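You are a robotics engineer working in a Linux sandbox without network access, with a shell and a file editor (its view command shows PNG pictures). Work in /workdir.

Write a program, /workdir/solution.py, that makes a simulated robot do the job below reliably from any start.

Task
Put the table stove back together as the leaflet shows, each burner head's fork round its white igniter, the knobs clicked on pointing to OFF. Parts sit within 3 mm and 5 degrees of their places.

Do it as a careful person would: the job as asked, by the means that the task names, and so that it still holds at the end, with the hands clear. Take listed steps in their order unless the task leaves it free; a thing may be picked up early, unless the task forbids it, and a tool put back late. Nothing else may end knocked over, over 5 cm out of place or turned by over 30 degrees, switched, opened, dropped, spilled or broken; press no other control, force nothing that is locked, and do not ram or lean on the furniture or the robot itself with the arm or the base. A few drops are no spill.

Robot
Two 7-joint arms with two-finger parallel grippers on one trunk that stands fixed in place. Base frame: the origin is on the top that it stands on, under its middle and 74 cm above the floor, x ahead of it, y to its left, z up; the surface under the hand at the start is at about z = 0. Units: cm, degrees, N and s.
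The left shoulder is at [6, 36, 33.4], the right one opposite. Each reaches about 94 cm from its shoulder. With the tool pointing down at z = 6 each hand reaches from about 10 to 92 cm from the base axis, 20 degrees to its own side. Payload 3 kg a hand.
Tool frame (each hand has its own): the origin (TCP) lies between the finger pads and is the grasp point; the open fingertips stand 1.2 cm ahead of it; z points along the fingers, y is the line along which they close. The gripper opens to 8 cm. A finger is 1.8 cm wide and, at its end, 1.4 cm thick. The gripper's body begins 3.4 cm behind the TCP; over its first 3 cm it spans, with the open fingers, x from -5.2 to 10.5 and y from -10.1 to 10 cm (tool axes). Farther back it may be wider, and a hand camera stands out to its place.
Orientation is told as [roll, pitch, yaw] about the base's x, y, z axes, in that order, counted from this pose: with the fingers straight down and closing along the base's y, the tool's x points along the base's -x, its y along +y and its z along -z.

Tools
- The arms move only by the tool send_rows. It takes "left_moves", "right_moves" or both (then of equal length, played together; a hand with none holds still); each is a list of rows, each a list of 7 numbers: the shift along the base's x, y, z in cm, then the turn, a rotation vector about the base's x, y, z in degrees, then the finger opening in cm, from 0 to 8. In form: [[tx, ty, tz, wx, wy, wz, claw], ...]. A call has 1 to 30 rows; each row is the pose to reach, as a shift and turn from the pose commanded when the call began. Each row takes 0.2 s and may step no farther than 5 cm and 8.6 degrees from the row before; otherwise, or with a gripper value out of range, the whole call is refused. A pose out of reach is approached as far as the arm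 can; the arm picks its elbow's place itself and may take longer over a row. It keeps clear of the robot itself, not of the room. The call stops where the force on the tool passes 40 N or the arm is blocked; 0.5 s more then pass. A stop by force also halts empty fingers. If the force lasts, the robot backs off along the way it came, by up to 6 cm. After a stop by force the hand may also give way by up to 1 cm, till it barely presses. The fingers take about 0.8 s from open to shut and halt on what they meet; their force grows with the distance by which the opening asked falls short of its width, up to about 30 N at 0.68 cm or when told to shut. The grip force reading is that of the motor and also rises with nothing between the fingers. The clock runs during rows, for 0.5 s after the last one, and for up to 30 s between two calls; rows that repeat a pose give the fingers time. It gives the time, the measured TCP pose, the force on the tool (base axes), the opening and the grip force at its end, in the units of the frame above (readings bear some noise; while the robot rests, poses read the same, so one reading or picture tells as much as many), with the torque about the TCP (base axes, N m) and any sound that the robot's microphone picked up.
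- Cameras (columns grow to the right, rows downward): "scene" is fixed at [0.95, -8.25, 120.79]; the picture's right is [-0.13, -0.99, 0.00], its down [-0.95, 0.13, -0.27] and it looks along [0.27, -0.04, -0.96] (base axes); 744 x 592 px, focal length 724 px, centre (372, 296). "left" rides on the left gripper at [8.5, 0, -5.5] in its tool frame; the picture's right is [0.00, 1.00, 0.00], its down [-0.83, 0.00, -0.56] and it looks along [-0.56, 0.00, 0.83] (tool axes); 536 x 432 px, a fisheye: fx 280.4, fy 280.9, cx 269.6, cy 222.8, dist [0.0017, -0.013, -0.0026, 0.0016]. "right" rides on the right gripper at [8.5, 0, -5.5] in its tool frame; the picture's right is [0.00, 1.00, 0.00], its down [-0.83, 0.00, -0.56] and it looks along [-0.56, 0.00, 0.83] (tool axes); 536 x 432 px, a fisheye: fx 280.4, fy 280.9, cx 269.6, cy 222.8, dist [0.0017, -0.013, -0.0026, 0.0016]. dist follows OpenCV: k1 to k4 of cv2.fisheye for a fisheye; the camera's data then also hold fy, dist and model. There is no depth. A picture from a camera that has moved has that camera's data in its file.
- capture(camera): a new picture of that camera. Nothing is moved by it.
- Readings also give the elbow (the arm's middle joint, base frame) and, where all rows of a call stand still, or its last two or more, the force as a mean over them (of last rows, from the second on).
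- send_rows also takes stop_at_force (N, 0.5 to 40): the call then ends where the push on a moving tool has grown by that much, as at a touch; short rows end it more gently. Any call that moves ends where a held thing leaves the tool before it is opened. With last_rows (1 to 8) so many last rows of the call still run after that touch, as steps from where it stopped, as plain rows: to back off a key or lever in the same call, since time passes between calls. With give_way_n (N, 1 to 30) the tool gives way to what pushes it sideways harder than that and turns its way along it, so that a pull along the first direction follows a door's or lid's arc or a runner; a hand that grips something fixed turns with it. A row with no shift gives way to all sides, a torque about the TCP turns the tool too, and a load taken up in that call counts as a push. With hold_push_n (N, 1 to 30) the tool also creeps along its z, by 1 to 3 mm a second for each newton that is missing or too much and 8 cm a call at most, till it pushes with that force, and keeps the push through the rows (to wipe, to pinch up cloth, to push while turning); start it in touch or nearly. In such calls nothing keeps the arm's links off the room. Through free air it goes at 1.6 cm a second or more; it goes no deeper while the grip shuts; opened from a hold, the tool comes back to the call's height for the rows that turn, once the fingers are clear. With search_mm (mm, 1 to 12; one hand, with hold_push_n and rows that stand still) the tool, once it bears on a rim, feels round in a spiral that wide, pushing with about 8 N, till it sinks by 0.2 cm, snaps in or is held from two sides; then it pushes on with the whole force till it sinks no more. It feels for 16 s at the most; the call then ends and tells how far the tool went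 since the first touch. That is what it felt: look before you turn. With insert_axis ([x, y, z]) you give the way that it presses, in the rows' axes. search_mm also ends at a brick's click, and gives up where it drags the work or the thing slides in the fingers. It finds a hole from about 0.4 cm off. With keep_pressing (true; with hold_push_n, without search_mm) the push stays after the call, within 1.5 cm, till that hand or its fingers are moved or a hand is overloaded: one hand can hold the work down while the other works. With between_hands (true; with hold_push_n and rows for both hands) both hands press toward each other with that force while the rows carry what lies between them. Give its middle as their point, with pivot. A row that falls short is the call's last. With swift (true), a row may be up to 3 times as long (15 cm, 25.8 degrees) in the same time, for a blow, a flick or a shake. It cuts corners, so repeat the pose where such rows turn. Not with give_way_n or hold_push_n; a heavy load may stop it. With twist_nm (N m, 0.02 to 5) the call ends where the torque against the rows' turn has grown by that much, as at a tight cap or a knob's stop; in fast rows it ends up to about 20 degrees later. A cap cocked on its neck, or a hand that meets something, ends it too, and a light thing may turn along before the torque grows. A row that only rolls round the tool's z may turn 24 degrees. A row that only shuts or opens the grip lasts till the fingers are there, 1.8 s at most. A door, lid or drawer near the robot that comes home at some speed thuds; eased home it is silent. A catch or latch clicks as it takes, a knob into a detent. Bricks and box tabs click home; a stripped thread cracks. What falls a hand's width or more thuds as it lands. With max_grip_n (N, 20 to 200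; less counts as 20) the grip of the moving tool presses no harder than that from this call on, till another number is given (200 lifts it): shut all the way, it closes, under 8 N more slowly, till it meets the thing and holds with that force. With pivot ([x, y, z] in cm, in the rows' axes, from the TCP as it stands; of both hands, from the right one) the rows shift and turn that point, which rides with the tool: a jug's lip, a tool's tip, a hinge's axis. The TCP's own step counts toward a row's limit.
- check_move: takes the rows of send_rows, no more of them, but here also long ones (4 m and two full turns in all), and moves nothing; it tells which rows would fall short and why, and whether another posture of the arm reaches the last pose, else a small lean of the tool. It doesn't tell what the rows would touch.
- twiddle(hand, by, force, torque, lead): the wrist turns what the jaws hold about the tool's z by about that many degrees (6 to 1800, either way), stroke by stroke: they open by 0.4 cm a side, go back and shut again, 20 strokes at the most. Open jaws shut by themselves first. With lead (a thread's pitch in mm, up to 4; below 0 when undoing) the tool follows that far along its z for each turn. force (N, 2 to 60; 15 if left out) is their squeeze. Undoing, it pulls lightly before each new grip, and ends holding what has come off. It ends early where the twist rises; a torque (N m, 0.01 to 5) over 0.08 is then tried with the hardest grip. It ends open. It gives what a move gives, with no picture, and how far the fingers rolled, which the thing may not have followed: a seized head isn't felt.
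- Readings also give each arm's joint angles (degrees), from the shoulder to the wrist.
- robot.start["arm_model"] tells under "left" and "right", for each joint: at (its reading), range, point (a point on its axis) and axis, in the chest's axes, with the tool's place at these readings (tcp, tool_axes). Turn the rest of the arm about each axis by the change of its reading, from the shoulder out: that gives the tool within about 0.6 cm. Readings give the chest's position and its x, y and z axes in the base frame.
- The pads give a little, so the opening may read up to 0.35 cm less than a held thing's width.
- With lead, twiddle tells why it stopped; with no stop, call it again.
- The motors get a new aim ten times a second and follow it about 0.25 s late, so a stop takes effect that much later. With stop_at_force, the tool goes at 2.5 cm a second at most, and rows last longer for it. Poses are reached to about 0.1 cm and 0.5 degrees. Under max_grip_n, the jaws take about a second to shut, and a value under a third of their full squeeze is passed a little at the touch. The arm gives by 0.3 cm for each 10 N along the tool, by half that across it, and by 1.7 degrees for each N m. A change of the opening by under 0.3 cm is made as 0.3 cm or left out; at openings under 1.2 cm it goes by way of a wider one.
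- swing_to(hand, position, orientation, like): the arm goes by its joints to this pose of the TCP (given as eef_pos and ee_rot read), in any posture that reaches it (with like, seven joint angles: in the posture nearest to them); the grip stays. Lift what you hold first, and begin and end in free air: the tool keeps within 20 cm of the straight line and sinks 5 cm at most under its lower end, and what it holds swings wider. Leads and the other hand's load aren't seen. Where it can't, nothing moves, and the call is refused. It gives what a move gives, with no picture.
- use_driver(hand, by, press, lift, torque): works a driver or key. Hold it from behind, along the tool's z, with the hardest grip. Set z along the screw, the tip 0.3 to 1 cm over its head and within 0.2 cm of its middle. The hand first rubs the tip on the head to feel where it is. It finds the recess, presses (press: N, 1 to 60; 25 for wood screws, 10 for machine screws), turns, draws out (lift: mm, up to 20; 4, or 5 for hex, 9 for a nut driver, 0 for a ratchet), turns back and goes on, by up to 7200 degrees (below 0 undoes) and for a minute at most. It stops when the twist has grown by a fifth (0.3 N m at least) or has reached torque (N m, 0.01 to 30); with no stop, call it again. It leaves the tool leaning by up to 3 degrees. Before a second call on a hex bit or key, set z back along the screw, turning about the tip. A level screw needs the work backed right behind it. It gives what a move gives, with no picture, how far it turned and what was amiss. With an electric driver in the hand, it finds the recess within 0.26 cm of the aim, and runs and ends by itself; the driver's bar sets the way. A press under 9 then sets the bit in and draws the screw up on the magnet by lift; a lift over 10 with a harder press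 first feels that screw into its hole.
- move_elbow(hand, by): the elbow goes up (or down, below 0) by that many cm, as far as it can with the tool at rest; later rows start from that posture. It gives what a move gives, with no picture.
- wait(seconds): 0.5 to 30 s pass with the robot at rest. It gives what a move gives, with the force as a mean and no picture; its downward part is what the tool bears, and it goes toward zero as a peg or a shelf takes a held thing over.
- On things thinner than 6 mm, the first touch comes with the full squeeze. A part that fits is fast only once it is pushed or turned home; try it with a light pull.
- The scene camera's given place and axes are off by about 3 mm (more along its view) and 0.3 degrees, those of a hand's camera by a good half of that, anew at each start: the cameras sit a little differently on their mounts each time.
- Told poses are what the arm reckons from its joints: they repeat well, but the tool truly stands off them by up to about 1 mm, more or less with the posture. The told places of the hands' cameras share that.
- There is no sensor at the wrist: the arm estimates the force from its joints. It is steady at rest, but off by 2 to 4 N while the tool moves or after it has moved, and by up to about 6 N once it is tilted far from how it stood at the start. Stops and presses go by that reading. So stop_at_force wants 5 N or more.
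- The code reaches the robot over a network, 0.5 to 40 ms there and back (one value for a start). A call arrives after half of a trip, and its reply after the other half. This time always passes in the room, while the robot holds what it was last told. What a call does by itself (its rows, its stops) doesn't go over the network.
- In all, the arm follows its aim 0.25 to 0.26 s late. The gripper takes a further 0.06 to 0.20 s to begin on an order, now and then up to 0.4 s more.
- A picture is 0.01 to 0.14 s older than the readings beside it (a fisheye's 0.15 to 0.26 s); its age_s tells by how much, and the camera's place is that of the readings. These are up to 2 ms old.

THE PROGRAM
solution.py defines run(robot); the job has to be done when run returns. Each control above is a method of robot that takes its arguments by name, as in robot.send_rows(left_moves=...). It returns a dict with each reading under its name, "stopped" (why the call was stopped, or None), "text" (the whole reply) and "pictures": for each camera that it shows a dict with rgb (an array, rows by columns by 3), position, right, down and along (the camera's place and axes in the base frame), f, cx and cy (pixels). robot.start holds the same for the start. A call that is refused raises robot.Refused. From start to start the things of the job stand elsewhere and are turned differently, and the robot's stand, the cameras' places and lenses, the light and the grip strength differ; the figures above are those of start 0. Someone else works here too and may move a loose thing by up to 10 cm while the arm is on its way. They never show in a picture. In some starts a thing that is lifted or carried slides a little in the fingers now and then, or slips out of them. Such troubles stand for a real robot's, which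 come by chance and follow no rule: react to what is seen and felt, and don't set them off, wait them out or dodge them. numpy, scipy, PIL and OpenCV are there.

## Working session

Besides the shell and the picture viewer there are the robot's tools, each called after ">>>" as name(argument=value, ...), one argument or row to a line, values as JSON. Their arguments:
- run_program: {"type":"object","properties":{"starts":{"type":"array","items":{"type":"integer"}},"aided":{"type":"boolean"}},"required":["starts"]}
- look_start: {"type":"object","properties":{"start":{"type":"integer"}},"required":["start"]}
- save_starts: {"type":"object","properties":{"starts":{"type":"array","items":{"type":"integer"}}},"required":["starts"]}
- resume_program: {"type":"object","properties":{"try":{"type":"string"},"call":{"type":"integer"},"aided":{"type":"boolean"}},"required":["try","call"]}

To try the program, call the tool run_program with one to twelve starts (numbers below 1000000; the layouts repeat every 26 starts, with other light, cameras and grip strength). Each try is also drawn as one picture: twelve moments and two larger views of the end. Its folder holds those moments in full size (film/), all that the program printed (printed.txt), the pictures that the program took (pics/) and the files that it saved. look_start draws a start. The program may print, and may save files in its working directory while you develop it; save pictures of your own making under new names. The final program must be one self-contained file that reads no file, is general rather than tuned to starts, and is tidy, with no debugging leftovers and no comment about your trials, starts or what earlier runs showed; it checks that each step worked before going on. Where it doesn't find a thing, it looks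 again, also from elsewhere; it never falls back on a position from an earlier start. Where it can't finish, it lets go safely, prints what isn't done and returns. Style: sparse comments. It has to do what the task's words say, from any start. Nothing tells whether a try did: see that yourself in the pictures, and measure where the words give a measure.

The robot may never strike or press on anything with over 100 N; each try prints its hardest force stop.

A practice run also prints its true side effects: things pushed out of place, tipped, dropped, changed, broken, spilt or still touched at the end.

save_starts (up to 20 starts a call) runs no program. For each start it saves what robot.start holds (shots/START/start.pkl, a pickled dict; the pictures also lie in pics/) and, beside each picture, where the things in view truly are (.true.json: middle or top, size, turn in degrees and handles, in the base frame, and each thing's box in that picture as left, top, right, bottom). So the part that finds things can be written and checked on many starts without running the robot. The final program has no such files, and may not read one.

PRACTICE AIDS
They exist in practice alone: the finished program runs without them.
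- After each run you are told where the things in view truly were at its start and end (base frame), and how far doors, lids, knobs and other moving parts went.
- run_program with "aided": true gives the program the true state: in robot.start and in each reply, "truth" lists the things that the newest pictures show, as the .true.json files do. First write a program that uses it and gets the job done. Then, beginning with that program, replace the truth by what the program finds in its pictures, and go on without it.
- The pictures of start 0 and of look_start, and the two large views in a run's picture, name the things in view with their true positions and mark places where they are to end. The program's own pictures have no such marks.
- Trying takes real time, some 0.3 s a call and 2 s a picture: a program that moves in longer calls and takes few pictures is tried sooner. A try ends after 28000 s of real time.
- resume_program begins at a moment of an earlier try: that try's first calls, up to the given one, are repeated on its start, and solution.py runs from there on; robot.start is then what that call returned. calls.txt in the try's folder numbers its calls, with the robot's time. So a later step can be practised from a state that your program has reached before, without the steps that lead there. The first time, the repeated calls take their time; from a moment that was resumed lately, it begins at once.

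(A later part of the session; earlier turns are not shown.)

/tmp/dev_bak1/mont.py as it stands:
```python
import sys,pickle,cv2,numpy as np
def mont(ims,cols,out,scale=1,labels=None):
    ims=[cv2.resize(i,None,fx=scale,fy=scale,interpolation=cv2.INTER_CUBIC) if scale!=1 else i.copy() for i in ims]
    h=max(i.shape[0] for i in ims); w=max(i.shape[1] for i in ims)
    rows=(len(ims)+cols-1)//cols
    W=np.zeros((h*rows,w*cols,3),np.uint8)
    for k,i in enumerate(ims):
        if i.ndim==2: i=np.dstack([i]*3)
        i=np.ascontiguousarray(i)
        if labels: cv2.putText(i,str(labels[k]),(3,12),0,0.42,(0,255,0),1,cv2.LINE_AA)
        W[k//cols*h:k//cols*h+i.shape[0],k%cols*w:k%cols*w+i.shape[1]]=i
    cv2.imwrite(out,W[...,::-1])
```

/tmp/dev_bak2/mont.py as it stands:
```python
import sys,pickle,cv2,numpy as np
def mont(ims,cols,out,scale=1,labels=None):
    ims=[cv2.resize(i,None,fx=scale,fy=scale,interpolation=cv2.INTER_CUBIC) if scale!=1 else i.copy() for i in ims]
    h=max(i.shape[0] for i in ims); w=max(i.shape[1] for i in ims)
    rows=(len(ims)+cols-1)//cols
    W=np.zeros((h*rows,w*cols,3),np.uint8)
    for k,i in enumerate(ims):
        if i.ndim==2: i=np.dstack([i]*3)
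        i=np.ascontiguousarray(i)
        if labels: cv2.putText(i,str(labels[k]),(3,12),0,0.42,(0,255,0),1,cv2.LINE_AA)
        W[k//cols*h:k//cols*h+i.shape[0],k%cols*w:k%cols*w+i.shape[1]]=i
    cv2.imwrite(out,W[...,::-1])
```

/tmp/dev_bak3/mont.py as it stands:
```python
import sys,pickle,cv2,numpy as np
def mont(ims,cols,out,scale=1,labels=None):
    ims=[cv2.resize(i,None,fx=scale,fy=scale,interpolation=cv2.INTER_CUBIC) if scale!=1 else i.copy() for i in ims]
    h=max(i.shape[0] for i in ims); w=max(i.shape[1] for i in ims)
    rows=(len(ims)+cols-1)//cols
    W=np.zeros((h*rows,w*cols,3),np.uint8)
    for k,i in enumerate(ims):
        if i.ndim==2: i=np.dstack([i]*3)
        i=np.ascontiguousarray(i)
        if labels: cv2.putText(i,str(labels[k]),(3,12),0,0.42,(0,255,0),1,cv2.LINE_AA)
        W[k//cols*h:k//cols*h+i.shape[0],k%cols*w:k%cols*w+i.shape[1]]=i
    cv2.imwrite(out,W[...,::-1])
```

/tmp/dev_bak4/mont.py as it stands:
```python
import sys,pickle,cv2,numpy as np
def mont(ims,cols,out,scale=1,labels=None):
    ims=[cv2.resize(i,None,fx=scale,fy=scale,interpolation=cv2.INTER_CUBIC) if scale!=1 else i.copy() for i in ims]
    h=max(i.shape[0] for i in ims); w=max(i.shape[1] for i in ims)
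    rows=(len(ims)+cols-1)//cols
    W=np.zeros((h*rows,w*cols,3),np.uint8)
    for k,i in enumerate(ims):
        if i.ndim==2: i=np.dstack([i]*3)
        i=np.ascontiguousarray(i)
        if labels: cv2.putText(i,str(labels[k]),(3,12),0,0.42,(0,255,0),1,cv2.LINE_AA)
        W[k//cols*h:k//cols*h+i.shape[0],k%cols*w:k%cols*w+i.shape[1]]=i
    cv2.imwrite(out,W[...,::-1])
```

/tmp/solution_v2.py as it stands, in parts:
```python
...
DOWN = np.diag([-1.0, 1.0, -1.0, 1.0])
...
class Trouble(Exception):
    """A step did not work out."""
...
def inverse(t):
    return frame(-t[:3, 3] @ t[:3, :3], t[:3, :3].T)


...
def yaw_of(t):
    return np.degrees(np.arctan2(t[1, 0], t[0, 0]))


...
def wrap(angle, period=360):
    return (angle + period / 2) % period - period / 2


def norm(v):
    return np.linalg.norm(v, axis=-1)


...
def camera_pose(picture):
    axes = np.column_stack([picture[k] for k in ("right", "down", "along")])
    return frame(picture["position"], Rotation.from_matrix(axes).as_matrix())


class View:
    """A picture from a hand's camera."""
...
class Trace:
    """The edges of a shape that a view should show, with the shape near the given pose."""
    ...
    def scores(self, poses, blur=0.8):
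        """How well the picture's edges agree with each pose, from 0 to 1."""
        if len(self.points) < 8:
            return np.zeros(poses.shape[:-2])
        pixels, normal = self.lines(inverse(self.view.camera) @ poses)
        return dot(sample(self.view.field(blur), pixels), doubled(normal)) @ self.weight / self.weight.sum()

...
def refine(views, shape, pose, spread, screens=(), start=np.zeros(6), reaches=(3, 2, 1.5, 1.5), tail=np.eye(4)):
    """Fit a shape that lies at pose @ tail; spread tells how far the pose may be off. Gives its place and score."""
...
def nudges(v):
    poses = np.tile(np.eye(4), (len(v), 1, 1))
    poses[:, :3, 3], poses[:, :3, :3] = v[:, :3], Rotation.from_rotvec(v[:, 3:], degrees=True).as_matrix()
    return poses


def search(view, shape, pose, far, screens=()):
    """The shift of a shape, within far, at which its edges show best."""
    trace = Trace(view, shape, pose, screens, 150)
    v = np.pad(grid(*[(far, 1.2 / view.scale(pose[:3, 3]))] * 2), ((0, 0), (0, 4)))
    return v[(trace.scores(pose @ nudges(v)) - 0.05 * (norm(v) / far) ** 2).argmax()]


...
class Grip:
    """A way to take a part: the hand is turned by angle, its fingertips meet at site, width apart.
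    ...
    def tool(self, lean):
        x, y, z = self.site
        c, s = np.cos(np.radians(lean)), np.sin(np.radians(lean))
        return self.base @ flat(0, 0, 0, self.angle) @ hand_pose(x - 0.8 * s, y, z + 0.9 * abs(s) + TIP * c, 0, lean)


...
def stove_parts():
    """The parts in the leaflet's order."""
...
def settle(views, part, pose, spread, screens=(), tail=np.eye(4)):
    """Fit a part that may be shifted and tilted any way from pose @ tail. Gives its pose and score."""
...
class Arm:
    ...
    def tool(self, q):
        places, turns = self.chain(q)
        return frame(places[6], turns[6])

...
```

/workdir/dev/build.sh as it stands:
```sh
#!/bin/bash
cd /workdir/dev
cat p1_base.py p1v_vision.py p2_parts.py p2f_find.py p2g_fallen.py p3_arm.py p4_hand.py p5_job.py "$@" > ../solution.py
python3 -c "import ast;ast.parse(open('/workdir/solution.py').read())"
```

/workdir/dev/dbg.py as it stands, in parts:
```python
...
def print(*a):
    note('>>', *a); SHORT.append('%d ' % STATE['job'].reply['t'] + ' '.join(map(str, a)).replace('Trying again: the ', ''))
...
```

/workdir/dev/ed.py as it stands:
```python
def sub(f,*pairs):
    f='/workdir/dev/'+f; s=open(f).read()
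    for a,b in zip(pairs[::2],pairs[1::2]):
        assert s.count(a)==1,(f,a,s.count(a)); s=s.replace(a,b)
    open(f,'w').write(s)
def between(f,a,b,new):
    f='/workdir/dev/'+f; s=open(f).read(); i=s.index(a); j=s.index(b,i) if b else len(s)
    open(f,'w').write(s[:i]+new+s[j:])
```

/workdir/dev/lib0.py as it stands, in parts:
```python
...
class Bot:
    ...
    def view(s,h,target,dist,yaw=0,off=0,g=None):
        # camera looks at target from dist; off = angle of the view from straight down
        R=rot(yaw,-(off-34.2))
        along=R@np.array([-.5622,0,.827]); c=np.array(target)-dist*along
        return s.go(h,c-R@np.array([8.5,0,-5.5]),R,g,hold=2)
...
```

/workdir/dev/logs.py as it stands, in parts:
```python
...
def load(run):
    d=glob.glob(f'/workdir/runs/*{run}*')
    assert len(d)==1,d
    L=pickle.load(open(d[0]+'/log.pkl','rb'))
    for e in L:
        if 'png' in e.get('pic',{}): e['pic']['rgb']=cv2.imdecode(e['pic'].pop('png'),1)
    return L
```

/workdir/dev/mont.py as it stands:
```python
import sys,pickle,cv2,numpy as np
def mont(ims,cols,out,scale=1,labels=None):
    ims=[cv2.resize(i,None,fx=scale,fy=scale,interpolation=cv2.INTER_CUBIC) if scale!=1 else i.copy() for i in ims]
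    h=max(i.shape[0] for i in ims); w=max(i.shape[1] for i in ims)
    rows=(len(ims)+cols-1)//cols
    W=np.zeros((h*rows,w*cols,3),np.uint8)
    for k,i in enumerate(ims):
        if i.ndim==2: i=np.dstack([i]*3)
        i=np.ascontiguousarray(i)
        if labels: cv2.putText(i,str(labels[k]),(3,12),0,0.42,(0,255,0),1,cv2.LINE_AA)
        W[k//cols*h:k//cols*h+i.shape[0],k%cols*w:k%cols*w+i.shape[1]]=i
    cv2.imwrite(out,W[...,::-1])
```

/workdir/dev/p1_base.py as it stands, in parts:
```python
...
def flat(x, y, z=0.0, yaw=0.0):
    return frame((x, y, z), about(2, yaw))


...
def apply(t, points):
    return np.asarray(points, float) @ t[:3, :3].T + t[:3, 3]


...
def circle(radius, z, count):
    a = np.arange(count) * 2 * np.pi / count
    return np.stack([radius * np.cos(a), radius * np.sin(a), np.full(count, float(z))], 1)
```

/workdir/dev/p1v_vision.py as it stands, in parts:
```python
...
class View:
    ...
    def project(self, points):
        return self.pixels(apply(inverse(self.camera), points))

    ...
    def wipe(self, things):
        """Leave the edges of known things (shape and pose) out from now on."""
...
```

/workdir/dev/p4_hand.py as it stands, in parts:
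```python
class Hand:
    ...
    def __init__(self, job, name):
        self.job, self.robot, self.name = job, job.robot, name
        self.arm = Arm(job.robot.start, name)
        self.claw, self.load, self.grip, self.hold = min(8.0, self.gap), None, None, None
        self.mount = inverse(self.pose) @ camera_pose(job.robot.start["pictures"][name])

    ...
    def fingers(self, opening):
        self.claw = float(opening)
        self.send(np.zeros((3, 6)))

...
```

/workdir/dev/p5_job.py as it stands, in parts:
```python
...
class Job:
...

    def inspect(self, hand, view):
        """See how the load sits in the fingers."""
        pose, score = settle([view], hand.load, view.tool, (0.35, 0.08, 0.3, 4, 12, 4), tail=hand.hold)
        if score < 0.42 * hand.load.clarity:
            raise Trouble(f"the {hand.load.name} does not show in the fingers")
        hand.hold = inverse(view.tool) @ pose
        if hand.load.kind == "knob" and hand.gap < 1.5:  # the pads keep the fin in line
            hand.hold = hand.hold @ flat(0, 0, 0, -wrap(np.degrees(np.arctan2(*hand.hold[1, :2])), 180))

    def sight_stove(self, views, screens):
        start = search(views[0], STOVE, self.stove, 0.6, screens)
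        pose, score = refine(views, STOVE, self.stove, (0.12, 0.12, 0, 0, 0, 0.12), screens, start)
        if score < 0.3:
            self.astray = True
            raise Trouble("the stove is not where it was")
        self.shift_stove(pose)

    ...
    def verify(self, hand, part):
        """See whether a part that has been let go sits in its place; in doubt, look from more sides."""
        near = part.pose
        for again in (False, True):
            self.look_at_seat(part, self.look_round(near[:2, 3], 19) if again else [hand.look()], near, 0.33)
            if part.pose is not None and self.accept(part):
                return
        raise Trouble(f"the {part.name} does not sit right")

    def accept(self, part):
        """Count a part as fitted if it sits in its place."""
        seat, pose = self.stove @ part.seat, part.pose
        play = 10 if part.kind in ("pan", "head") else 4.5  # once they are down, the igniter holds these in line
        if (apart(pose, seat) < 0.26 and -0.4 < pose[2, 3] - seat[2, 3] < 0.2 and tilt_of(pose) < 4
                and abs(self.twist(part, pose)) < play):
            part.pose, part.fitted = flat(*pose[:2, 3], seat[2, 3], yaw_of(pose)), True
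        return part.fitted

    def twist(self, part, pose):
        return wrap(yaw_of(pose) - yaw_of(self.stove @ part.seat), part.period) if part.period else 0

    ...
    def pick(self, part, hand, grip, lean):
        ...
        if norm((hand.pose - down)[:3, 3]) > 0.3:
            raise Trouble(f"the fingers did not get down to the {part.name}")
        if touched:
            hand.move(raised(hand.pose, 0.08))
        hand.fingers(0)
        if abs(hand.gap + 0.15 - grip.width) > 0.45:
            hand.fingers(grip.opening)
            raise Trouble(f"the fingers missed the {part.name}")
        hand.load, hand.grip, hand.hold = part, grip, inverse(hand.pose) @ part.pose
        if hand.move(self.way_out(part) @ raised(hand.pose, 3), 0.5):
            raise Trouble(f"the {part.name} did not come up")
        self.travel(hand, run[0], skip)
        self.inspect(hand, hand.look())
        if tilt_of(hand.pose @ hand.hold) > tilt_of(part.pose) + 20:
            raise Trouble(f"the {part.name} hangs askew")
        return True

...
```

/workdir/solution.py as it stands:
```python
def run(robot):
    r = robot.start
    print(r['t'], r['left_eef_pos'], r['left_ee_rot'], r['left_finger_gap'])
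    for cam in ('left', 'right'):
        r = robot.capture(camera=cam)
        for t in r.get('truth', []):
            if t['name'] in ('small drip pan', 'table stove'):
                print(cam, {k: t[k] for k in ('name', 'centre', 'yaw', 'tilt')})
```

>>> resume_program(
  try="035_start1044",
  call=128,
  aided=true,
)

```text
start 1044: the program ran to its end; ended at 267 s after 2 calls; force stops 0; side effects: none; picture: runs/038_start1044/film.png
truly, at the start (base frame, cm): table stove middle [43.3, -0.3, 4.0], turned -88.0 degrees; large drip pan middle [21.2, 32.9, 0.7], turned -170.0 degrees; large burner head middle [47.2, 49.8, 0.9], turned 83.0 degrees; large flame crown middle [17.8, -18.6, 0.6], turned 62.0 degrees; large burner cap middle [58.6, 44.9, 0.7], turned -115.0 degrees; large pan support middle [46.2, 31.3, 2.6], turned 175.0 degrees; small drip pan middle [34.1, -31.7, 0.7], turned 6.0 degrees; small burner head middle [33.4, -43.9, 0.9], turned -4.0 degrees; small flame crown middle [17.1, 18.8, 0.6], turned 174.0 degrees; small burner cap middle [50.8, -49.0, 0.7], turned -62.0 degrees; small pan support middle [49.6, -33.9, 2.6], turned -12.0 degrees; coffee pot ring middle [19.1, 7.2, 0.6], turned -29.0 degrees; gas knob middle [15.6, -7.4, 1.4], turned -17.0 degrees; gas knob middle [26.1, -15.5, 1.4], turned -59.0 degrees; leaflet middle [67.6, 0.1, 13.3], turned -90.0 degrees
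truly, at the end (base frame, cm): table stove middle [43.3, -0.3, 4.0], turned -88.0 degrees; large drip pan middle [44.3, 9.3, 6.7], turned -89.0 degrees; large burner head middle [47.2, 49.8, 0.9], turned 83.0 degrees; large flame crown middle [17.8, -18.6, 0.6], turned 62.0 degrees; large burner cap middle [58.6, 44.9, 0.7], turned -115.0 degrees; large pan support middle [46.2, 31.3, 2.6], turned 175.0 degrees; small drip pan middle [44.8, -10.5, 6.7], turned -93.0 degrees; small burner head middle [33.4, -43.9, 0.9], turned -4.0 degrees; small flame crown middle [17.1, 18.8, 0.6], turned 174.0 degrees; small burner cap middle [50.8, -49.0, 0.7], turned -62.0 degrees; small pan support middle [49.6, -33.9, 2.6], turned -12.0 degrees; coffee pot ring middle [19.1, 7.2, 0.6], turned -29.0 degrees; gas knob middle [15.6, -7.4, 1.4], turned -17.0 degrees; gas knob middle [26.1, -15.5, 1.4], turned -59.0 degrees; leaflet middle [67.6, 0.1, 13.3], turned -90.0 degrees
266.8 [40.28, -12.93, 15.05] [-3.5, 0.4, 121.0] 1.63
left {'name': 'table stove', 'centre': [43.3, -0.3, 4.0], 'yaw': -88.0, 'tilt': 0}
left {'name': 'small drip pan', 'centre': [44.8, -10.5, 6.7], 'yaw': -93.0, 'tilt': 0}
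right {'name': 'table stove', 'centre': [43.3, -0.3, 4.0], 'yaw': -88.0, 'tilt': 0}
right {'name': 'small drip pan', 'centre': [44.8, -10.5, 6.7], 'yaw': -93.0, 'tilt': 0}
```

```bash
cd /workdir; cp /tmp/solution_v2.py solution.py; ls -d runs/*/ | sed 's/runs.//; s/_.*//' | uniq -c | tr '\n' ' '; echo; ls runs/*/log.pkl | sed 's/runs.//; s/_.*//' | uniq -c | tr '\n' ' '; echo; python3 - <<'E'
import re,glob,collections,numpy as np
np.set_printoptions(precision=1,suppress=True,linewidth=220)
D=collections.defaultdict(list)
for f in sorted(glob.glob('/workdir/runs/*/trace.txt')):
    if int(f.split('/')[3][:3])<18: continue
    for l in open(f):
        m=re.search(r'#(\d+) (inspect|verify) (.*?) (\d\.\d\d) err \[(.*?)\] yaw (\S+) tilt (\S+)/(\S+)',l)
        if m and ('drip pan' in m[3] or 'head' in m[3] or 'knob' in m[3] or 'support' in m[3]):
            D[m[2],m[3]].append((abs(float(m[6])),f.split('/')[3],m[1]))
for k in sorted(D):
    a=np.array([v[0] for v in D[k]]); print(k,len(a),'p50/90/97',np.percentile(a,(50,90,97)),'worst',sorted(D[k])[::-1][:5])
E
```

```text
      1 003       1 004       1 005       1 006       1 007       2 008       1 009       6 010       2 011       1 012       8 013      12 014       1 015      12 016       1 017       1 018       4 019       6 020       6 021      12 022      12 023       4 024       1 025      12 026       6 027       6 028      12 029       7 030       3 031       1 032       1 033       6 034      12 035       1 036       1 037       1 038 
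      1 004       1 005       1 006       2 008       1 009       6 010       2 011       8 013      12 014      12 016       4 019       6 020       6 021      12 022      12 023       4 024      12 026       6 027       6 028       3 031       6 034 
('inspect', 'gas knob') 359 p50/90/97 [1.  1.8 2.2] worst [(179.4, '031_start1031', '100'), (92.2, '023_start130', '112'), (9.8, '019_start6', '46'), (4.2, '020_start86', '175'), (3.9, '019_start2', '92')]
('inspect', 'large burner head') 256 p50/90/97 [0.3 0.7 1.1] worst [(179.5, '027_start194', '60'), (179.3, '028_start201', '44'), (179.3, '028_start199', '44'), (179.2, '028_start196', '35'), (4.8, '027_start190', '63')]
('inspect', 'large drip pan') 261 p50/90/97 [  0.5   3.2 120.4] worst [(159.2, '027_start194', '20'), (133.3, '027_start192', '26'), (133.0, '027_start192', '28'), (131.3, '027_start192', '27'), (127.2, '027_start192', '25')]
('inspect', 'large pan support') 202 p50/90/97 [0.2 0.5 0.6] worst [(1.7, '021_start88', '118'), (0.8, '031_start1020', '70'), (0.7, '034_start206', '62'), (0.7, '034_start203', '81'), (0.7, '028_start198', '126')]
('inspect', 'small burner head') 254 p50/90/97 [0.3 0.9 1.6] worst [(179.8, '027_start195', '57'), (179.5, '027_start190', '81'), (179.0, '028_start201', '68'), (177.6, '022_start107', '41'), (4.1, '027_start194', '84')]
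('inspect', 'small drip pan') 248 p50/90/97 [  0.4   1.9 171.8] worst [(179.7, '027_start190', '36'), (179.1, '027_start190', '38'), (177.4, '027_start190', '39'), (176.1, '027_start190', '32'), (174.4, '027_start190', '37')]
('inspect', 'small pan support') 202 p50/90/97 [0.2 0.6 0.7] worst [(0.8, '034_start206', '75'), (0.8, '034_start203', '87'), (0.8, '031_start1032', '69'), (0.7, '034_start206', '77'), (0.7, '031_start1032', '70')]
('verify', 'gas knob') 110 p50/90/97 [1.6 2.4 2.7] worst [(3.0, '021_start78', '178'), (2.8, '027_start190', '213'), (2.7, '026_start169', '90'), (2.7, '026_start164', '98'), (2.7, '023_start132', '111')]
('verify', 'large burner head') 69 p50/90/97 [0.4 0.9 1. ] worst [(1.5, '026_start186', '29'), (1.2, '027_start195', '42'), (1.0, '023_start134', '32'), (1.0, '022_start107', '29'), (1.0, '020_start86', '47')]
('verify', 'large drip pan') 74 p50/90/97 [0.4 1.1 1.9] worst [(156.7, '027_start194', '15'), (2.2, '022_start99', '17'), (1.9, '026_start171', '17'), (1.8, '034_start207', '17'), (1.7, '023_start136', '17')]
('verify', 'large pan support') 62 p50/90/97 [0.2 0.5 0.7] worst [(0.7, '034_start206', '65'), (0.7, '026_start161', '80'), (0.7, '023_start134', '76'), (0.7, '022_start99', '82'), (0.6, '024_start160', '69')]
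('verify', 'small burner head') 69 p50/90/97 [0.5 1.  8.4] worst [(156.8, '027_start191', '33'), (47.7, '027_start195', '46'), (8.5, '022_start102', '35'), (6.2, '027_start190', '93'), (1.3, '026_start158', '38')]
('verify', 'small drip pan') 74 p50/90/97 [0.5 1.5 3.8] worst [(163.3, '027_start190', '21'), (4.0, '022_start119', '23'), (3.9, '031_start1032', '23'), (3.6, '023_start140', '23'), (3.4, '024_start162', '23')]
('verify', 'small pan support') 63 p50/90/97 [0.2 0.6 0.8] worst [(44.9, '027_start191', '124'), (0.8, '031_start1032', '71'), (0.8, '028_start198', '205'), (0.7, '034_start207', '92'), (0.7, '034_start206', '78')]
```

```bash
cd /workdir; python3 - <<'E'
import re,glob,collections,numpy as np
rows=[]
for f in sorted(glob.glob('/workdir/runs/*/trace.txt')):
    n=int(f.split('/')[3][:3])
    if n<18 or n in (27,28): continue
    cur={}
    for l in open(f):
        m=re.search(r'#(\d+) (inspect|verify) (.*?) (\d\.\d\d) err \[(.*?)\] yaw (\S+) tilt (\S+)/(\S+)',l)
        if m and 'drip pan' in m[3]:
            cur.setdefault(m[3],[]).append((m[2][0],int(m[1]),float(m[6])))
        m=re.search(r'FITTED (.* drip pan) .* (\S+)$',l)
        if m: cur.setdefault(m[1],[]).append(('F',0,float(m[2])))
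    for k,v in cur.items():
        if max(abs(x[2]) for x in v)>1.9: print(f.split('/')[3],k[:5],' '.join('%s%s:%.1f'%(a,b or '',c) for a,b,c in v))
E
cat dev/bundle.py | head -40; ls -la dev/*.pkl; nproc
```

```text
019_start4 large i75:14.3
019_start8 small i32:4.6
020_start80 large i14:-12.3 i18:-1.0 i27:0.5 i28:-0.6 i29:-1.1 v30:0.4 F:1.4
020_start82 large i14:-2.5 i17:0.0 i26:0.0 i27:0.1 i28:-0.2 v29:0.7 F:1.0
021_start82 large i14:-4.1 i17:0.3 i26:0.5 i27:0.4 i28:-0.1 v29:-0.1 F:0.2
021_start88 large i14:-0.1 i24:72.6 i25:73.7 i26:86.8 i27:91.0 i28:92.2 i29:103.2 i30:99.7 i31:101.4 i32:106.3 i33:98.5 i37:-0.7 i38:0.6 i39:0.1 v40:0.4 F:0.5
021_start92 large i14:0.2 i15:-0.2 i16:-0.1 v17:1.0 F:2.0
021_start92 small i20:0.0 i29:-0.8 i30:-0.3 i31:0.3 v32:-3.1 F:-3.1
022_start111 large i14:-5.7 i25:-0.4 i26:-1.5 i27:0.8 v28:0.4 F:0.3
022_start111 small i31:-2.2 i32:-1.5 i33:-0.8 v34:-0.4 F:0.4
022_start119 large i14:0.4 i15:-0.6 i16:-1.3 v17:1.1 F:2.4
022_start119 small i20:-0.9 i21:1.2 i22:-1.3 v23:-4.0 F:-2.7
022_start95 large i14:-0.1 i15:-2.0 i16:-1.2 v17:0.7 F:1.3
022_start97 large i14:2.7 i15:-0.5 i16:0.3 v17:0.0 F:-0.2
022_start97 small i28:1.2 i29:-0.0 i30:-0.1 v31:-1.9 F:-2.1
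022_start99 large i14:0.9 i15:-0.7 i16:-0.8 v17:-2.2 F:-1.5
023_start130 small i20:-0.2 i21:2.1 i22:-0.4 v23:-0.9 F:0.4
023_start132 large i14:-1.6 i15:0.7 i16:-0.6 v17:-0.5 F:-3.4
023_start134 large i14:-2.2 i17:0.6 i18:-0.4 i19:-0.7 v20:-0.3 F:0.3
023_start138 large i14:3.2 i15:0.3 i16:0.8 v17:-0.2 F:-0.3
023_start138 small i20:2.3 i21:0.5 i22:0.1 v23:0.4 F:0.3
023_start140 small i20:-0.1 i21:0.4 i22:0.5 v23:3.6 F:2.8
024_start156 small i20:-0.5 i21:-2.0 i22:-0.0 v23:0.0 F:0.3
024_start160 large i14:10.7 i18:0.3 i19:-0.5 i20:0.2 v21:-0.3 F:-0.0
024_start162 small i20:1.8 i21:0.0 i22:1.0 v23:-3.4 F:-4.2
026_start171 large i14:0.0 i15:0.1 i16:-0.7 v17:1.9 F:2.0
031_start1032 small i20:1.0 i21:-0.4 i22:0.2 v23:3.9 F:2.7
exec(open('/workdir/dev/vis.py').read())
import pickle,sys
exec(open('/workdir/dev/p2_shapes.py').read())
np.set_printoptions(precision=2,suppress=True,linewidth=200)
RUNS=['009_start2']+['010_start%d'%s for s in (4,6,8,9,10,11)]
obs=[]
FIX={'drip':[4],'head':[3],'crown':[2],'cap':[2],'support':[5],'ring':[6],'knob':[5],'stove':[],'body':[3]}
def prep():
    o=obs[-1]
    if 'v' not in o: o['v']=search(o['view'],o['f'](o['d0']),o['pose'],.6); o['view'].fields={}; del o['view'].tensor
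for run in RUNS:
    for i,e in enumerate(load(run)):
        if e['tag']=='stove':
            t=tnear(e,'table stove'); v=mkview(e)
            obs+=[dict(run=run,i=i,view=v,cam=e['cam'],key=k,f=f,pose=truth_pose(t),d0=f.__defaults__[0],free=False) for k,f in (('stove',stove_shape),)]; prep(); obs.append(dict(run=run,i=i,view=mkview(e),cam=e['cam'],key='body',f=body_shape,pose=truth_pose(t),d0=body_shape.__defaults__[0],free=False,v=obs[-1]['v']*0))
            prep()
        elif e['tag'] in('locate','sight') and e['part']:
            t=tnear(e,e['part'])
            if not t or t['tilt'] or (e['tag']=='sight' and norm(np.array(t['centre'])-e['tool'][:3,3])>8): continue
            f,g=shape_of(e['part']); obs.append(dict(run=run,i=i,view=mkview(e),cam=e['cam'],key=e['part'],f=f,pose=truth_pose(t),d0=g.__defaults__[0],free=e['tag']=='sight')); prep()
D={o['key']:np.array(o['d0'],float) for o in obs}; D0={k:v.copy() for k,v in D.items()}
M={(o['run'],o['cam']):np.zeros(6) for o in obs}
idx={};n=0
for k in D: idx[k]=np.arange(n,n+len(D[k])); n+=len(D[k])
for k in M: idx[k]=np.arange(n,n+6); n+=6
print(len(obs),n)
MS=np.array([.2,.2,.2,.2,.2,.2])
for it,reach in enumerate((4,3,3,2,2,2,1.5,1.5,1.5,1.5)):
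    H=np.zeros((n,n)); g=np.zeros(n); back=[]; res={}
    for o in obs:
        k,m=o['key'],(o['run'],o['cam']); v=o['view']; v.hand.mount=NOM@nudge(M[m]); pose=o['pose']@nudge(o['v']); rel=inverse(v.camera)@pose
        eye=inverse(rel)[:3,3]; sh=o['f'](D[k]); P,A,W=outline(sh,eye); keep=np.flatnonzero((W>0)&v.sees(apply(pose,P)))
        if len(keep)<20: continue
        t=Trace.__new__(Trace); t.view,t.points,t.along,t.weight=v,P[keep],A[keep],W[keep]; t.snap(rel,reach); r=t.misses(rel); J=[]
        for j in range(len(D[k])):
            Q=outline(o['f'](D[k]+1e-4*np.eye(len(D[k]))[j]),eye)[0]
            if len(Q)!=len(P): J.append(0*r); continue
            t.points=Q[keep]; J.append(((t.misses(rel)-r)/1e-4).clip(-200,200))
        t.points=P[keep]
        for j in range(6): J.append((t.misses(inverse(v.tool@NOM@nudge(M[m]+1e-3*np.eye(6)[j]))@pose)-r)/1e-3)
-rw-r--r-- 1 agent agent 2988 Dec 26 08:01 dev/bundle.pkl
-rw-r--r-- 1 agent agent 2919 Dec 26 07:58 dev/bundle_old.pkl
2
```

```bash
cd /workdir; cat > /tmp/pans.py <<'E'
import sys,pickle,glob,json,cv2,numpy as np,types
sys.path.insert(0,'/tmp')
import solution_v2 as S
out=[]
for f in sorted(glob.glob('/workdir/runs/*/log.pkl')):
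    run=f.split('/')[3]; n=int(run[:3])
    if n<19: continue
    L=pickle.load(open(f,'rb'))
    for i,e in enumerate(L):
        if e.get('part') and 'drip pan' in e['part'] and e['tag'][-1] in ('place','pick','verify','look_from') or (e.get('part') and 'head' in e['part'] and e['tag'][-1]=='place'):
            e['run']=run; e['i']=i; out.append(e)
import collections
print(collections.Counter((tuple(e['tag']),e['part']) for e in out))
pickle.dump(out,open('/tmp/pans.pkl','wb'))
E
python3 /tmp/pans.py; ls -la /tmp/pans.pkl; cat > /tmp/m2.py <<'E'
import sys,json,cv2,numpy as np
sys.path.insert(0,'/workdir/dev')
from mont import mont
d='/workdir/runs/035_start1044/pics/'
ims=[]
for n,(x,y) in (('139_left',(86,262)),('142_left',(96,248)),('145_left',(98,248)),('152_left',(156,180)),('294_right',(305,153)),('297_right',(310,210))):
    im=cv2.imread(d+n+'.png')[...,::-1]; ims.append(im[y-30:y+30,x-30:x+30])
mont(ims,6,'/tmp/m2.png',4.5)
E
python3 /tmp/m2.py
```

```text
Traceback (most recent call last):
  File "/tmp/pans.py", line 10, in <module>
    if e.get('part') and 'drip pan' in e['part'] and e['tag'][-1] in ('place','pick','verify','look_from') or (e.get('part') and 'head' in e['part'] and e['tag'][-1]=='place'):
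                         ^^^^^^^^^^^^^^^^^^^^^^^
ValueError: The truth value of an array with more than one element is ambiguous. Use a.any() or a.all()
ls: cannot access '/tmp/pans.pkl': No such file or directory
```

View /tmp/m2.png

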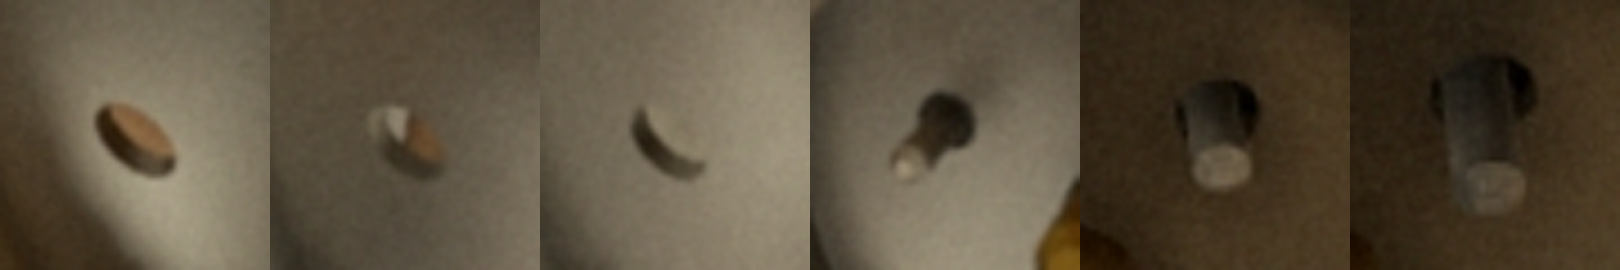

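```bash
cd /workdir; cat > /tmp/pans.py <<'E'
import sys,pickle,glob,json,cv2,numpy as np,types
out=[]
for f in sorted(glob.glob('/workdir/runs/*/log.pkl')):
    run=f.split('/')[3]; n=int(run[:3])
    if n<19: continue
    L=pickle.load(open(f,'rb'))
    for i,e in enumerate(L):
        p=e.get('part')
        if not isinstance(p,str) or not e['truth']: continue
        if 'drip pan' in p and e['tag'][-1] in ('place','pick','verify','look_from') or ('head' in p and e['tag'][-1]=='place'):
            e['run']=run; e['i']=i; out.append(e)
import collections
print(collections.Counter((tuple(e['tag']),e['part']) for e in out))
pickle.dump(out,open('/tmp/pans.pkl','wb'))
E
python3 /tmp/pans.py; ls -la /tmp/pans.pkl
```

```text
Counter({(('fit', 'place'), 'large burner head'): 125, (('fit', 'place'), 'small burner head'): 119, (('fit', 'place'), 'large drip pan'): 104, (('fit', 'place'), 'small drip pan'): 104, (('fit', 'pick'), 'large drip pan'): 95, (('look_round', 'look_from'), 'large drip pan'): 93, (('fit', 'pick'), 'small drip pan'): 83, (('place', 'place'), 'large drip pan'): 72, (('place', 'place'), 'small drip pan'): 72, (('g', 'verify'), 'large drip pan'): 61, (('g', 'verify'), 'small drip pan'): 61, (('look_round', 'look_from'), 'small drip pan'): 51, (('place', 'place'), 'large burner head'): 50, (('place', 'place'), 'small burner head'): 47, (('overview', 'look_from'), 'large drip pan'): 18, (('overview', 'look_from'), 'small drip pan'): 18, (('drop', 'pick'), 'large drip pan'): 2, (('drop', 'pick'), 'small drip pan'): 1})
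-rw-r--r-- 1 agent agent 364415623 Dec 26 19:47 /tmp/pans.pkl
```

```bash
cd /workdir; cat > /tmp/h.py <<'E'
import sys,pickle,json,cv2,numpy as np,types,os
sys.path.insert(0,'/tmp')
exec(open(os.environ.get('SOL','/tmp/solution_v2.py')).read())
np.set_printoptions(precision=2,suppress=True,linewidth=200)
E_=pickle.load(open('/tmp/pans.pkl','rb')); PARTS=stove_parts()
def mk(e):
    pic=dict(e['pic']); pic['rgb']=cv2.imdecode(pic['png'],1)
    return View(pic,types.SimpleNamespace(pose=e['tool'],gap=e['gap'],mount=e['mount']))
def true(e,name):
    t=[t for t in e['truth'] if t['name']==name]; return t[0] if t else None
def file_view(n,gap,tool=None):
    d='/workdir/runs/035_start1044/pics/'; pic=json.load(open(d+n+'.json')); pic['rgb']=cv2.imread(d+n+'.png')[...,::-1]
    cam=n.split('_')[1]; mount=next(e['mount'] for e in E_ if e['cam']==cam)
    return View(pic,types.SimpleNamespace(pose=camera_pose(pic)@inverse(mount),gap=gap,mount=mount))
E
cat > /tmp/t1.py <<'E'
exec(open('/tmp/h.py').read())
part=PARTS[1]
for n in ('139_left','142_left','145_left'):
    v=file_view(n,0.11)
    if n=='139_left':
        best=None
        for s in (1,-1):
          for a in range(0,360,15):
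            g=Grip(a,(0,s*5.12,0.36),0.26); hold=inverse(g.tool(0))
            pose,sc=refine([v],part.shape,v.tool,(0.35,0.08,0.3,4,12,4),tail=hold)
            if best is None or sc>best[0]: best=sc,a,s,inverse(v.tool)@pose
        print(best[:3]); hold=best[3]
    pose,sc=settle([v],part,v.tool,(0.35,0.08,0.3,4,12,4),tail=hold); hold=inverse(v.tool)@pose
    tr=Trace(v,part.shape,pose,(),150,part.key)
    print(n,'%.2f'%sc,'yaw %.1f'%(yaw_of(pose)-yaw_of(v.tool@DOWN)),hold[:3,3],len(tr.points),tr.scores(pose@nudges(np.outer(np.arange(-6,6.1,1),np.eye(6)[5]))))
R=[]
for e in E_:
    if e['hold'] is None or 'pan' not in e['part'] or e['tag'][-1] not in('place','pick') or e['run'][:3] in('027','028'): continue
    t=true(e,e['part']); part=PARTS[e['part'][0]=='s']
    if not t or t['tilt']>25: continue
    v=mk(e); pose,sc=settle([v],part,v.tool,(0.35,0.08,0.3,4,12,4),tail=e['hold'])
    ks=float(Trace(v,part.shape,pose,(),150,part.key).scores(pose))
    r=(e['run'],e['i'],e['part'][0],e['tag'][0]+'.'+e['tag'][1],wrap(yaw_of(pose)-t['yaw']-90),wrap(yaw_of(v.tool@e['hold'])-t['yaw']-90),sc,ks,norm((pose-v.tool@e['hold'])[:3,3]))
    R.append(r)
pickle.dump(R,open('/tmp/t1.pkl','wb'))
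for r in R:
    if abs(r[4])>1.6 or (abs(r[5])>2 and r[3]!='fit.pick'): print(*r[:4],np.array(r[4:]))
a=np.array([r[4:] for r in R]); print(len(a),np.percentile(a[:,3],(1,5,10,25,50,90)))
E
time python3 /tmp/t1.py
```

```text
(np.float64(0.40411610848093865), 135, 1)
139_left 0.72 yaw 238.2 [ 0.13 -5.16  1.76] 27 [0.28 0.33 0.43 0.57 0.7  0.78 0.8  0.77 0.69 0.57 0.46 0.34 0.24]
142_left 0.69 yaw -123.8 [ 0.08 -5.15  2.55] 26 [0.08 0.15 0.25 0.36 0.44 0.49 0.49 0.44 0.33 0.2  0.1  0.06 0.06]
145_left 0.73 yaw -119.2 [ 0.08 -5.13  2.54] 26 [ 0.17  0.23  0.27  0.29  0.31  0.33  0.35  0.32  0.24  0.16  0.09  0.03 -0.01]
019_start8 32 s drop.pick [ 4.58 -2.38  0.74  0.36  0.26]
019_start8 88 l drop.pick [1.75 0.79 0.94 0.99 1.22]
020_start80 14 l fit.pick [-12.34  -0.87   0.79   0.17   0.66]
020_start82 14 l fit.pick [-2.49  2.51  0.74  0.79  0.88]
021_start88 24 l fit.pick [72.56 82.68  0.72  0.08  0.28]
021_start88 25 l place.place [73.65 72.93  0.75  0.04  0.05]
021_start88 26 l place.place [86.79 73.16  0.78  0.04  0.02]
021_start88 27 l place.place [91.01 87.3   0.76  0.05  0.05]
021_start88 28 l place.place [92.16 90.71  0.72  0.03  0.02]
021_start88 29 l place.place [103.24  92.06   0.75   0.09   0.03]
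021_start88 30 l place.place [ 99.67 102.94   0.74   0.04   0.04]
021_start88 31 l place.place [101.39  99.97   0.71   0.03   0.02]
021_start88 32 l place.place [106.34 101.79   0.72   0.09   0.02]
021_start88 33 l place.place [ 98.48 105.84   0.73   0.04   0.04]
022_start107 15 l fit.place [-1.67  0.91  0.82  0.41  0.04]
022_start107 16 l fit.place [-0.9  -2.06  0.82  0.46  0.02]
022_start109 18 l fit.place [1.67 0.05 0.71 0.23 0.01]
022_start111 14 l fit.pick [-5.67 -6.46  0.87  0.68  0.63]
022_start111 31 s fit.pick [-2.22 -1.9   0.78  0.7   0.14]
022_start111 32 s fit.place [-1.53 -5.92  0.76  0.35  0.13]
022_start95 15 l fit.place [-1.97 -0.29  0.79  0.25  0.04]
022_start95 16 l fit.place [-1.22 -2.07  0.84  0.39  0.01]
022_start97 14 l fit.pick [ 2.7  -0.45  0.7   0.58  0.15]
022_start97 15 l fit.place [-0.48  2.1   0.78  0.54  0.07]
022_start99 15 l fit.place [-0.66  5.92  0.76  0.49  0.35]
023_start130 21 s fit.place [2.06 0.55 0.67 0.53 0.04]
023_start131 15 l fit.place [-0.81  3.09  0.77  0.33  0.27]
023_start134 14 l fit.pick [-2.2   3.26  0.84  0.84  0.86]
023_start138 14 l fit.pick [ 3.16 -2.31  0.81  0.72  0.71]
023_start138 20 s fit.pick [ 2.33 -2.29  0.62  0.26  0.26]
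023_start138 21 s fit.place [0.48 3.17 0.71 0.6  0.04]
024_start156 21 s fit.place [-2.01 -0.47  0.76  0.21  0.03]
024_start162 20 s fit.pick [ 1.75 -0.32  0.82  0.51  0.14]
024_start162 21 s fit.place [0.01 2.55 0.76 0.7  0.04]
034_start202 20 s fit.pick [-1.91 -0.39  0.72  0.3   0.17]
034_start202 21 s fit.place [ 0.29 -2.01  0.72  0.34  0.04]
397 [0.04 0.25 0.32 0.43 0.6  0.93]
real	2m33.313s
user	2m29.822s
sys	0m4.589s
```

```bash
cd /workdir; cat > /tmp/t2.py <<'E'
exec(open('/tmp/h.py').read())
def variants(e,v,part,stove,fit):
    seat=stove@part.seat; out=[]
    pins=[(JETS+IGNITERS,stove)]
    for k in range(3):
        if k==2: v.wipe([(IGNITERS,stove)])
        pose,sc=settle([v],part,seat,(0.2,0.2,0.15,4,4,3),fit+(pins if k else []))
        out+=[wrap(yaw_of(pose)-yaw_of(seat))]
    return out
R=[]
for e in E_:
    if e['tag'][-1]!='verify' or e['run'][:3] in('027','028'): continue
    t=true(e,e['part']); part=PARTS[e['part'][0]=='s']
    if not t or t['tilt']>3: continue
    v=mk(e); fit=[(p.shape,pose) for p,(pose,f) in zip(PARTS,e['parts']) if f and p is not part]
    stove=e['stove']; sc=fit+[(part.shape,stove@part.seat)]
    stove,_=refine([v],STOVE,stove,(0.12,0.12,0,0,0,0.12),sc,search(v,STOVE,stove,0.6,sc))
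    tw=wrap(t['yaw']+90-yaw_of(stove))
    R.append((e['run'],e['i'],e['part'][0],tw,*(np.array(variants(e,v,part,stove,fit))-tw)))
a=np.array([r[3:] for r in R]); print(len(a)); print(np.percentile(abs(a),(50,90,97,100),axis=0))
for r in R:
    if abs(np.array(r[3:])).max()>2: print(*r[:3],np.array(r[3:]))
for n,g in (('152_left',1.6),('294_right',3.9),('297_right',3.9)):
    v=file_view(n,g); part=PARTS[1]; stove=flat(43.3,-0.3,0,2)@flat(-.75,0); sc=[(part.shape,stove@part.seat)]
    stove,s=refine([v],STOVE,stove,(0.3,0.3,0.2,0,0,0.12),sc,search(v,STOVE,stove,0.8,sc))
    print(n,'%.2f'%s,np.array(variants(None,v,part,stove,[])))
E
time python3 /tmp/t2.py
```

```text
98
[[0.25 0.46 0.45 0.35]
 [0.99 1.35 1.33 0.94]
 [1.29 2.45 1.96 1.17]
 [2.96 4.04 4.   2.76]]
022_start119 23 s [ 1.32 -4.04 -4.   -1.54]
022_start99 17 l [ 0.67 -2.2  -0.06 -0.58]
023_start132 17 l [-2.96 -0.48 -0.42  2.76]
023_start140 23 s [-0.82  3.58  3.71  1.16]
024_start162 23 s [-0.83 -2.62  0.34  0.76]
031_start1032 23 s [-1.16  2.44  3.77  1.1 ]
152_left 0.73 [-4.13 -4.48 -0.12]
294_right 0.69 [-4.7  -4.68  0.3 ]
297_right 0.57 [-5.78 -5.55 -4.03]
real	1m44.452s
user	1m42.813s
sys	0m2.340s
```

```bash
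cd /workdir/dev; cp -r /workdir/dev /tmp/dev_v2 2>/dev/null; python3 - <<'E'
from ed import sub, between
between('p5_job.py','    def inspect(self, hand, view):','    def sight_stove(','''    def inspect(self, hand, view):
        """See how the load sits in the fingers."""
        part = hand.load
        pose, score = settle([view], part, view.tool, (0.35, 0.08, 0.3, 4, 12, 4), tail=hand.hold)
        if score < 0.42 * part.clarity:
            raise Trouble(f"the {part.name} does not show in the fingers")
        hold = inverse(view.tool) @ pose
        if part.kind == "knob" and hand.gap < 1.5:  # the pads keep the fin in line
            hold = hold @ flat(0, 0, 0, -wrap(np.degrees(np.arctan2(*hold[1, :2])), 180))
        if part.kind == "pan":  # while it stays put, each look counts as much as the igniter hole shows
            weight = max(0.05, Trace(view, part.shape, pose, only=part.key).scores(pose)) ** 4
            hand.evidence = weight + hand.evidence * (norm((hold - hand.hold)[:3, 3]) < 0.12)
            hold = hold @ flat(0, 0, 0, (1 - weight / hand.evidence) * yaw_of(inverse(hold) @ hand.hold))
        hand.hold = hold

''')
sub('p5_job.py','''            if part.pose is not None and self.accept(part):
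                return
        raise''','''            if part.pose is not None and (again or abs(self.twist(part, part.pose)) < 3) and self.accept(part):
                return
        raise''',
'''        play = 10 if part.kind in ("pan", "head") else 4.5  # once they are down, the igniter holds these in line
''','','abs(self.twist(part, pose)) < play):','abs(self.twist(part, pose)) < 4.5):',
'hand.load, hand.grip, hand.hold = part, grip, inverse(hand.pose) @ part.pose','hand.load, hand.grip, hand.hold, hand.evidence = part, grip, inverse(hand.pose) @ part.pose, 0')
sub('p4_hand.py','self.claw, self.load, self.grip, self.hold = min(8.0, self.gap), None, None, None','self.claw, self.load, self.grip, self.hold, self.evidence = min(8.0, self.gap), None, None, None, 0')
E
./build.sh; cp ../solution.py /tmp/solution_v3.py; diff /tmp/solution_v2.py /tmp/solution_v3.py; cp /tmp/solution_v2.py ../solution.py
cat > /tmp/t3.py <<'E'
exec(open('/tmp/h.py').read())
job=Job.__new__(Job); R=[]; last=None
for e in E_:
    if e['hold'] is None or 'pan' not in e['part'] or e['tag'][-1] not in('place','pick') or e['run'][:3] in('027','028'): continue
    t=true(e,e['part']); part=PARTS[e['part'][0]=='s']
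    v=mk(e)
    if not(last and last[0]==e['run'] and last[1]==e['i']-1): hand=types.SimpleNamespace(load=part,hold=e['hold'],evidence=0,gap=e['gap']); k=0
    last=e['run'],e['i']; k+=1
    try: job.inspect(hand,v)
    except Trouble: continue
    if k==3 and t: R.append((e['run'],e['i'],wrap(yaw_of(v.tool@hand.hold)-t['yaw']-90)))
old={r[:2]:r[4] for r in pickle.load(open('/tmp/t1.pkl','rb'))}
a=np.array([(old[r[:2]],r[2]) for r in R if r[:2] in old and abs(r[2])<30]); print(len(a),'old/new p50 90 97 100\n',np.percentile(abs(a),(50,90,97,100),axis=0),np.sqrt((a**2).mean(0)))
part=PARTS[1]; hand=types.SimpleNamespace(load=part,hold=inverse(Grip(135,(0,5.12,0.36),0.26).tool(0)),evidence=0,gap=0.11)
for n in ('139_left','142_left','145_left'):
    v=file_view(n,0.11); job.inspect(hand,v); print(n,yaw_of(v.tool@hand.hold)-yaw_of(v.tool@DOWN))
E
SOL=/tmp/solution_v3.py python3 /tmp/t3.py; cd /workdir; grep -h "FITTED" runs/0{2[2-6],3[0-4]}*/trace.txt | python3 -c "
import sys,re,collections,numpy as np
D=collections.defaultdict(list)
for l in sys.stdin:
    m=re.search(r'FITTED (.*?) \[.*\] (\S+)',l); D[m[1]].append(abs(float(m[2])))
for k,v in D.items(): print(k,len(v),np.sort(v)[-8:])
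"
```

```text
1030c1030
<         self.claw, self.load, self.grip, self.hold = min(8.0, self.gap), None, None, None
---
>         self.claw, self.load, self.grip, self.hold, self.evidence = min(8.0, self.gap), None, None, None, 0
1291,1296c1291,1302
<         pose, score = settle([view], hand.load, view.tool, (0.35, 0.08, 0.3, 4, 12, 4), tail=hand.hold)
<         if score < 0.42 * hand.load.clarity:
<             raise Trouble(f"the {hand.load.name} does not show in the fingers")
<         hand.hold = inverse(view.tool) @ pose
<         if hand.load.kind == "knob" and hand.gap < 1.5:  # the pads keep the fin in line
<             hand.hold = hand.hold @ flat(0, 0, 0, -wrap(np.degrees(np.arctan2(*hand.hold[1, :2])), 180))
---
>         part = hand.load
>         pose, score = settle([view], part, view.tool, (0.35, 0.08, 0.3, 4, 12, 4), tail=hand.hold)
>         if score < 0.42 * part.clarity:
>             raise Trouble(f"the {part.name} does not show in the fingers")
>         hold = inverse(view.tool) @ pose
>         if part.kind == "knob" and hand.gap < 1.5:  # the pads keep the fin in line
>             hold = hold @ flat(0, 0, 0, -wrap(np.degrees(np.arctan2(*hold[1, :2])), 180))
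>         if part.kind == "pan":  # while it stays put, each look counts as much as the igniter hole shows
>             weight = max(0.05, Trace(view, part.shape, pose, only=part.key).scores(pose)) ** 4
>             hand.evidence = weight + hand.evidence * (norm((hold - hand.hold)[:3, 3]) < 0.12)
>             hold = hold @ flat(0, 0, 0, (1 - weight / hand.evidence) * yaw_of(inverse(hold) @ hand.hold))
>         hand.hold = hold
1334c1340
<             if part.pose is not None and self.accept(part):
---
>             if part.pose is not None and (again or abs(self.twist(part, part.pose)) < 3) and self.accept(part):
1341d1346
<         play = 10 if part.kind in ("pan", "head") else 4.5  # once they are down, the igniter holds these in line
1343c1348
<                 and abs(self.twist(part, pose)) < play):
---
>                 and abs(self.twist(part, pose)) < 4.5):
1485c1490
<         hand.load, hand.grip, hand.hold = part, grip, inverse(hand.pose) @ part.pose
---
>         hand.load, hand.grip, hand.hold, hand.evidence = part, grip, inverse(hand.pose) @ part.pose, 0
122 old/new p50 90 97 100
 [[0.31 0.3 ]
 [0.87 0.66]
 [1.14 0.92]
 [1.41 1.3 ]] [0.53 0.44]
139_left 238.16696128664972
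142_left -123.8340040981798
145_left -122.89368895230295
large drip pan 49 [1.3 1.3 1.4 1.5 1.8 2.  2.4 3.4]
small drip pan 49 [1.4 1.4 1.5 2.1 2.7 2.7 2.8 4.2]
large burner head 49 [0.5 0.6 0.6 0.6 0.7 0.7 0.8 1.1]
small burner head 49 [0.8 0.9 0.9 0.9 0.9 1.  1.1 8. ]
large flame crown 49 [0. 0. 0. 0. 0. 0. 0. 0.]
small flame crown 49 [0. 0. 0. 0. 0. 0. 0. 0.]
large burner cap 49 [0. 0. 0. 0. 0. 0. 0. 0.]
small burner cap 49 [0. 0. 0. 0. 0. 0. 0. 0.]
large pan support 49 [0.3 0.3 0.3 0.3 0.3 0.4 0.4 0.5]
small pan support 49 [0.2 0.2 0.2 0.3 0.3 0.3 0.3 0.4]
coffee pot ring 49 [0. 0. 0. 0. 0. 0. 0. 0.]
gas knob 98 [2.6 2.7 2.8 2.9 3.  3.4 4.  4.3]
```

```bash
cd /workdir; grep -H -B1 "FITTED gas knob" runs/0{2[2-6],3[0-4]}*/trace.txt | grep -v '^--' | paste - - | python3 -c "
import sys,re,numpy as np
R=[]
for l in sys.stdin:
    m=re.search(r'runs/(\S+?)/.*#(\d+) verify gas knob (\S+) err \[(.*?)\] yaw (\S+) tilt (\S+)/.*FITTED gas knob \[(.*)\] (\S+)',l)
    if m: R.append((m[1],m[2],float(m[3]),float(m[5]),float(m[8]),m[6]))
a=np.array([r[3:5] for r in R]); print(np.percentile(a,(0,5,25,50,75,95,100),axis=0))
for r in R:
    if abs(r[4])>2.7: print(r)
"
cat > /tmp/t4.py <<'E'
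import sys; sys.path.insert(0,'/workdir/dev')
exec(open('/tmp/h.py').read().replace("E_=pickle.load(open('/tmp/pans.pkl','rb'));",""))
from mont import mont
import glob
ims=[]
for f in sorted(glob.glob('/workdir/runs/034*/log.pkl'))[:4]:
    for e in pickle.load(open(f,'rb')):
        if e['part']=='gas knob' and e['tag'][-1]=='verify':
            k=[i for i in (11,12) if not e['parts'][i][1]][0]; part=PARTS[k]; v=mk(e)
            seat=e['stove']@part.seat
            pose,sc=settle([v],part,seat,(0.2,0.2,0.15,4,4,3))
            x,y=v.project(apply(seat,[(0,0,1.5)]))[0].astype(int); s=4
            im=cv2.resize((v.image[y-50:y+50,x-50:x+50]**0.6*255).astype(np.uint8),None,fx=s,fy=s,interpolation=cv2.INTER_CUBIC)
            for p,c in ((pose,(0,255,0)),):
                for u in v.project(apply(p,Trace(v,part.shape,p).points)): cv2.circle(im,tuple(((u-(x-50,y-50)+.5)*s).astype(int)),1,c,-1)
            ims.append(im); print(f[14:28],'%.2f %.1f'%(sc,wrap(yaw_of(pose)-yaw_of(seat))),(inverse(seat)@pose)[:3,3])
mont(ims,4,'/tmp/m3.png')
E
SOL=/tmp/solution_v3.py python3 /tmp/t4.py
```

```text
[[-2.7   -4.3  ]
 [-2.5   -2.43 ]
 [-1.775 -1.8  ]
 [-0.4   -0.3  ]
 [ 1.175  1.075]
 [ 2.115  2.09 ]
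 [ 2.6    3.4  ]]
('022_start102', '95', 0.76, -2.4, -4.0, '1.1')
('022_start95', '86', 0.79, -1.6, -4.3, '1.4')
('022_start95', '92', 0.82, -2.2, -2.8, '1.1')
('022_start96', '107', 0.77, 1.7, 3.4, '0.4')
('022_start98', '101', 0.72, 1.4, 3.0, '0.3')
('034_start205', '125', 0.76, 2.3, 2.9, '1.4')Traceback (most recent call last):
  File "/tmp/t4.py", line 2, in <module>
    exec(open('/tmp/h.py').read().replace("E_=pickle.load(open('/tmp/pans.pkl','rb'));",""))
    ~~~~^^^^^^^^^^^^^^^^^^^^^^^^^^^^^^^^^^^^^^^^^^^^^^^^^^^^^^^^^^^^^^^^^^^^^^^^^^^^^^^^^^^^
  File "<string>", line 5
    PARTS=stove_parts()
IndentationError: unexpected indent
```

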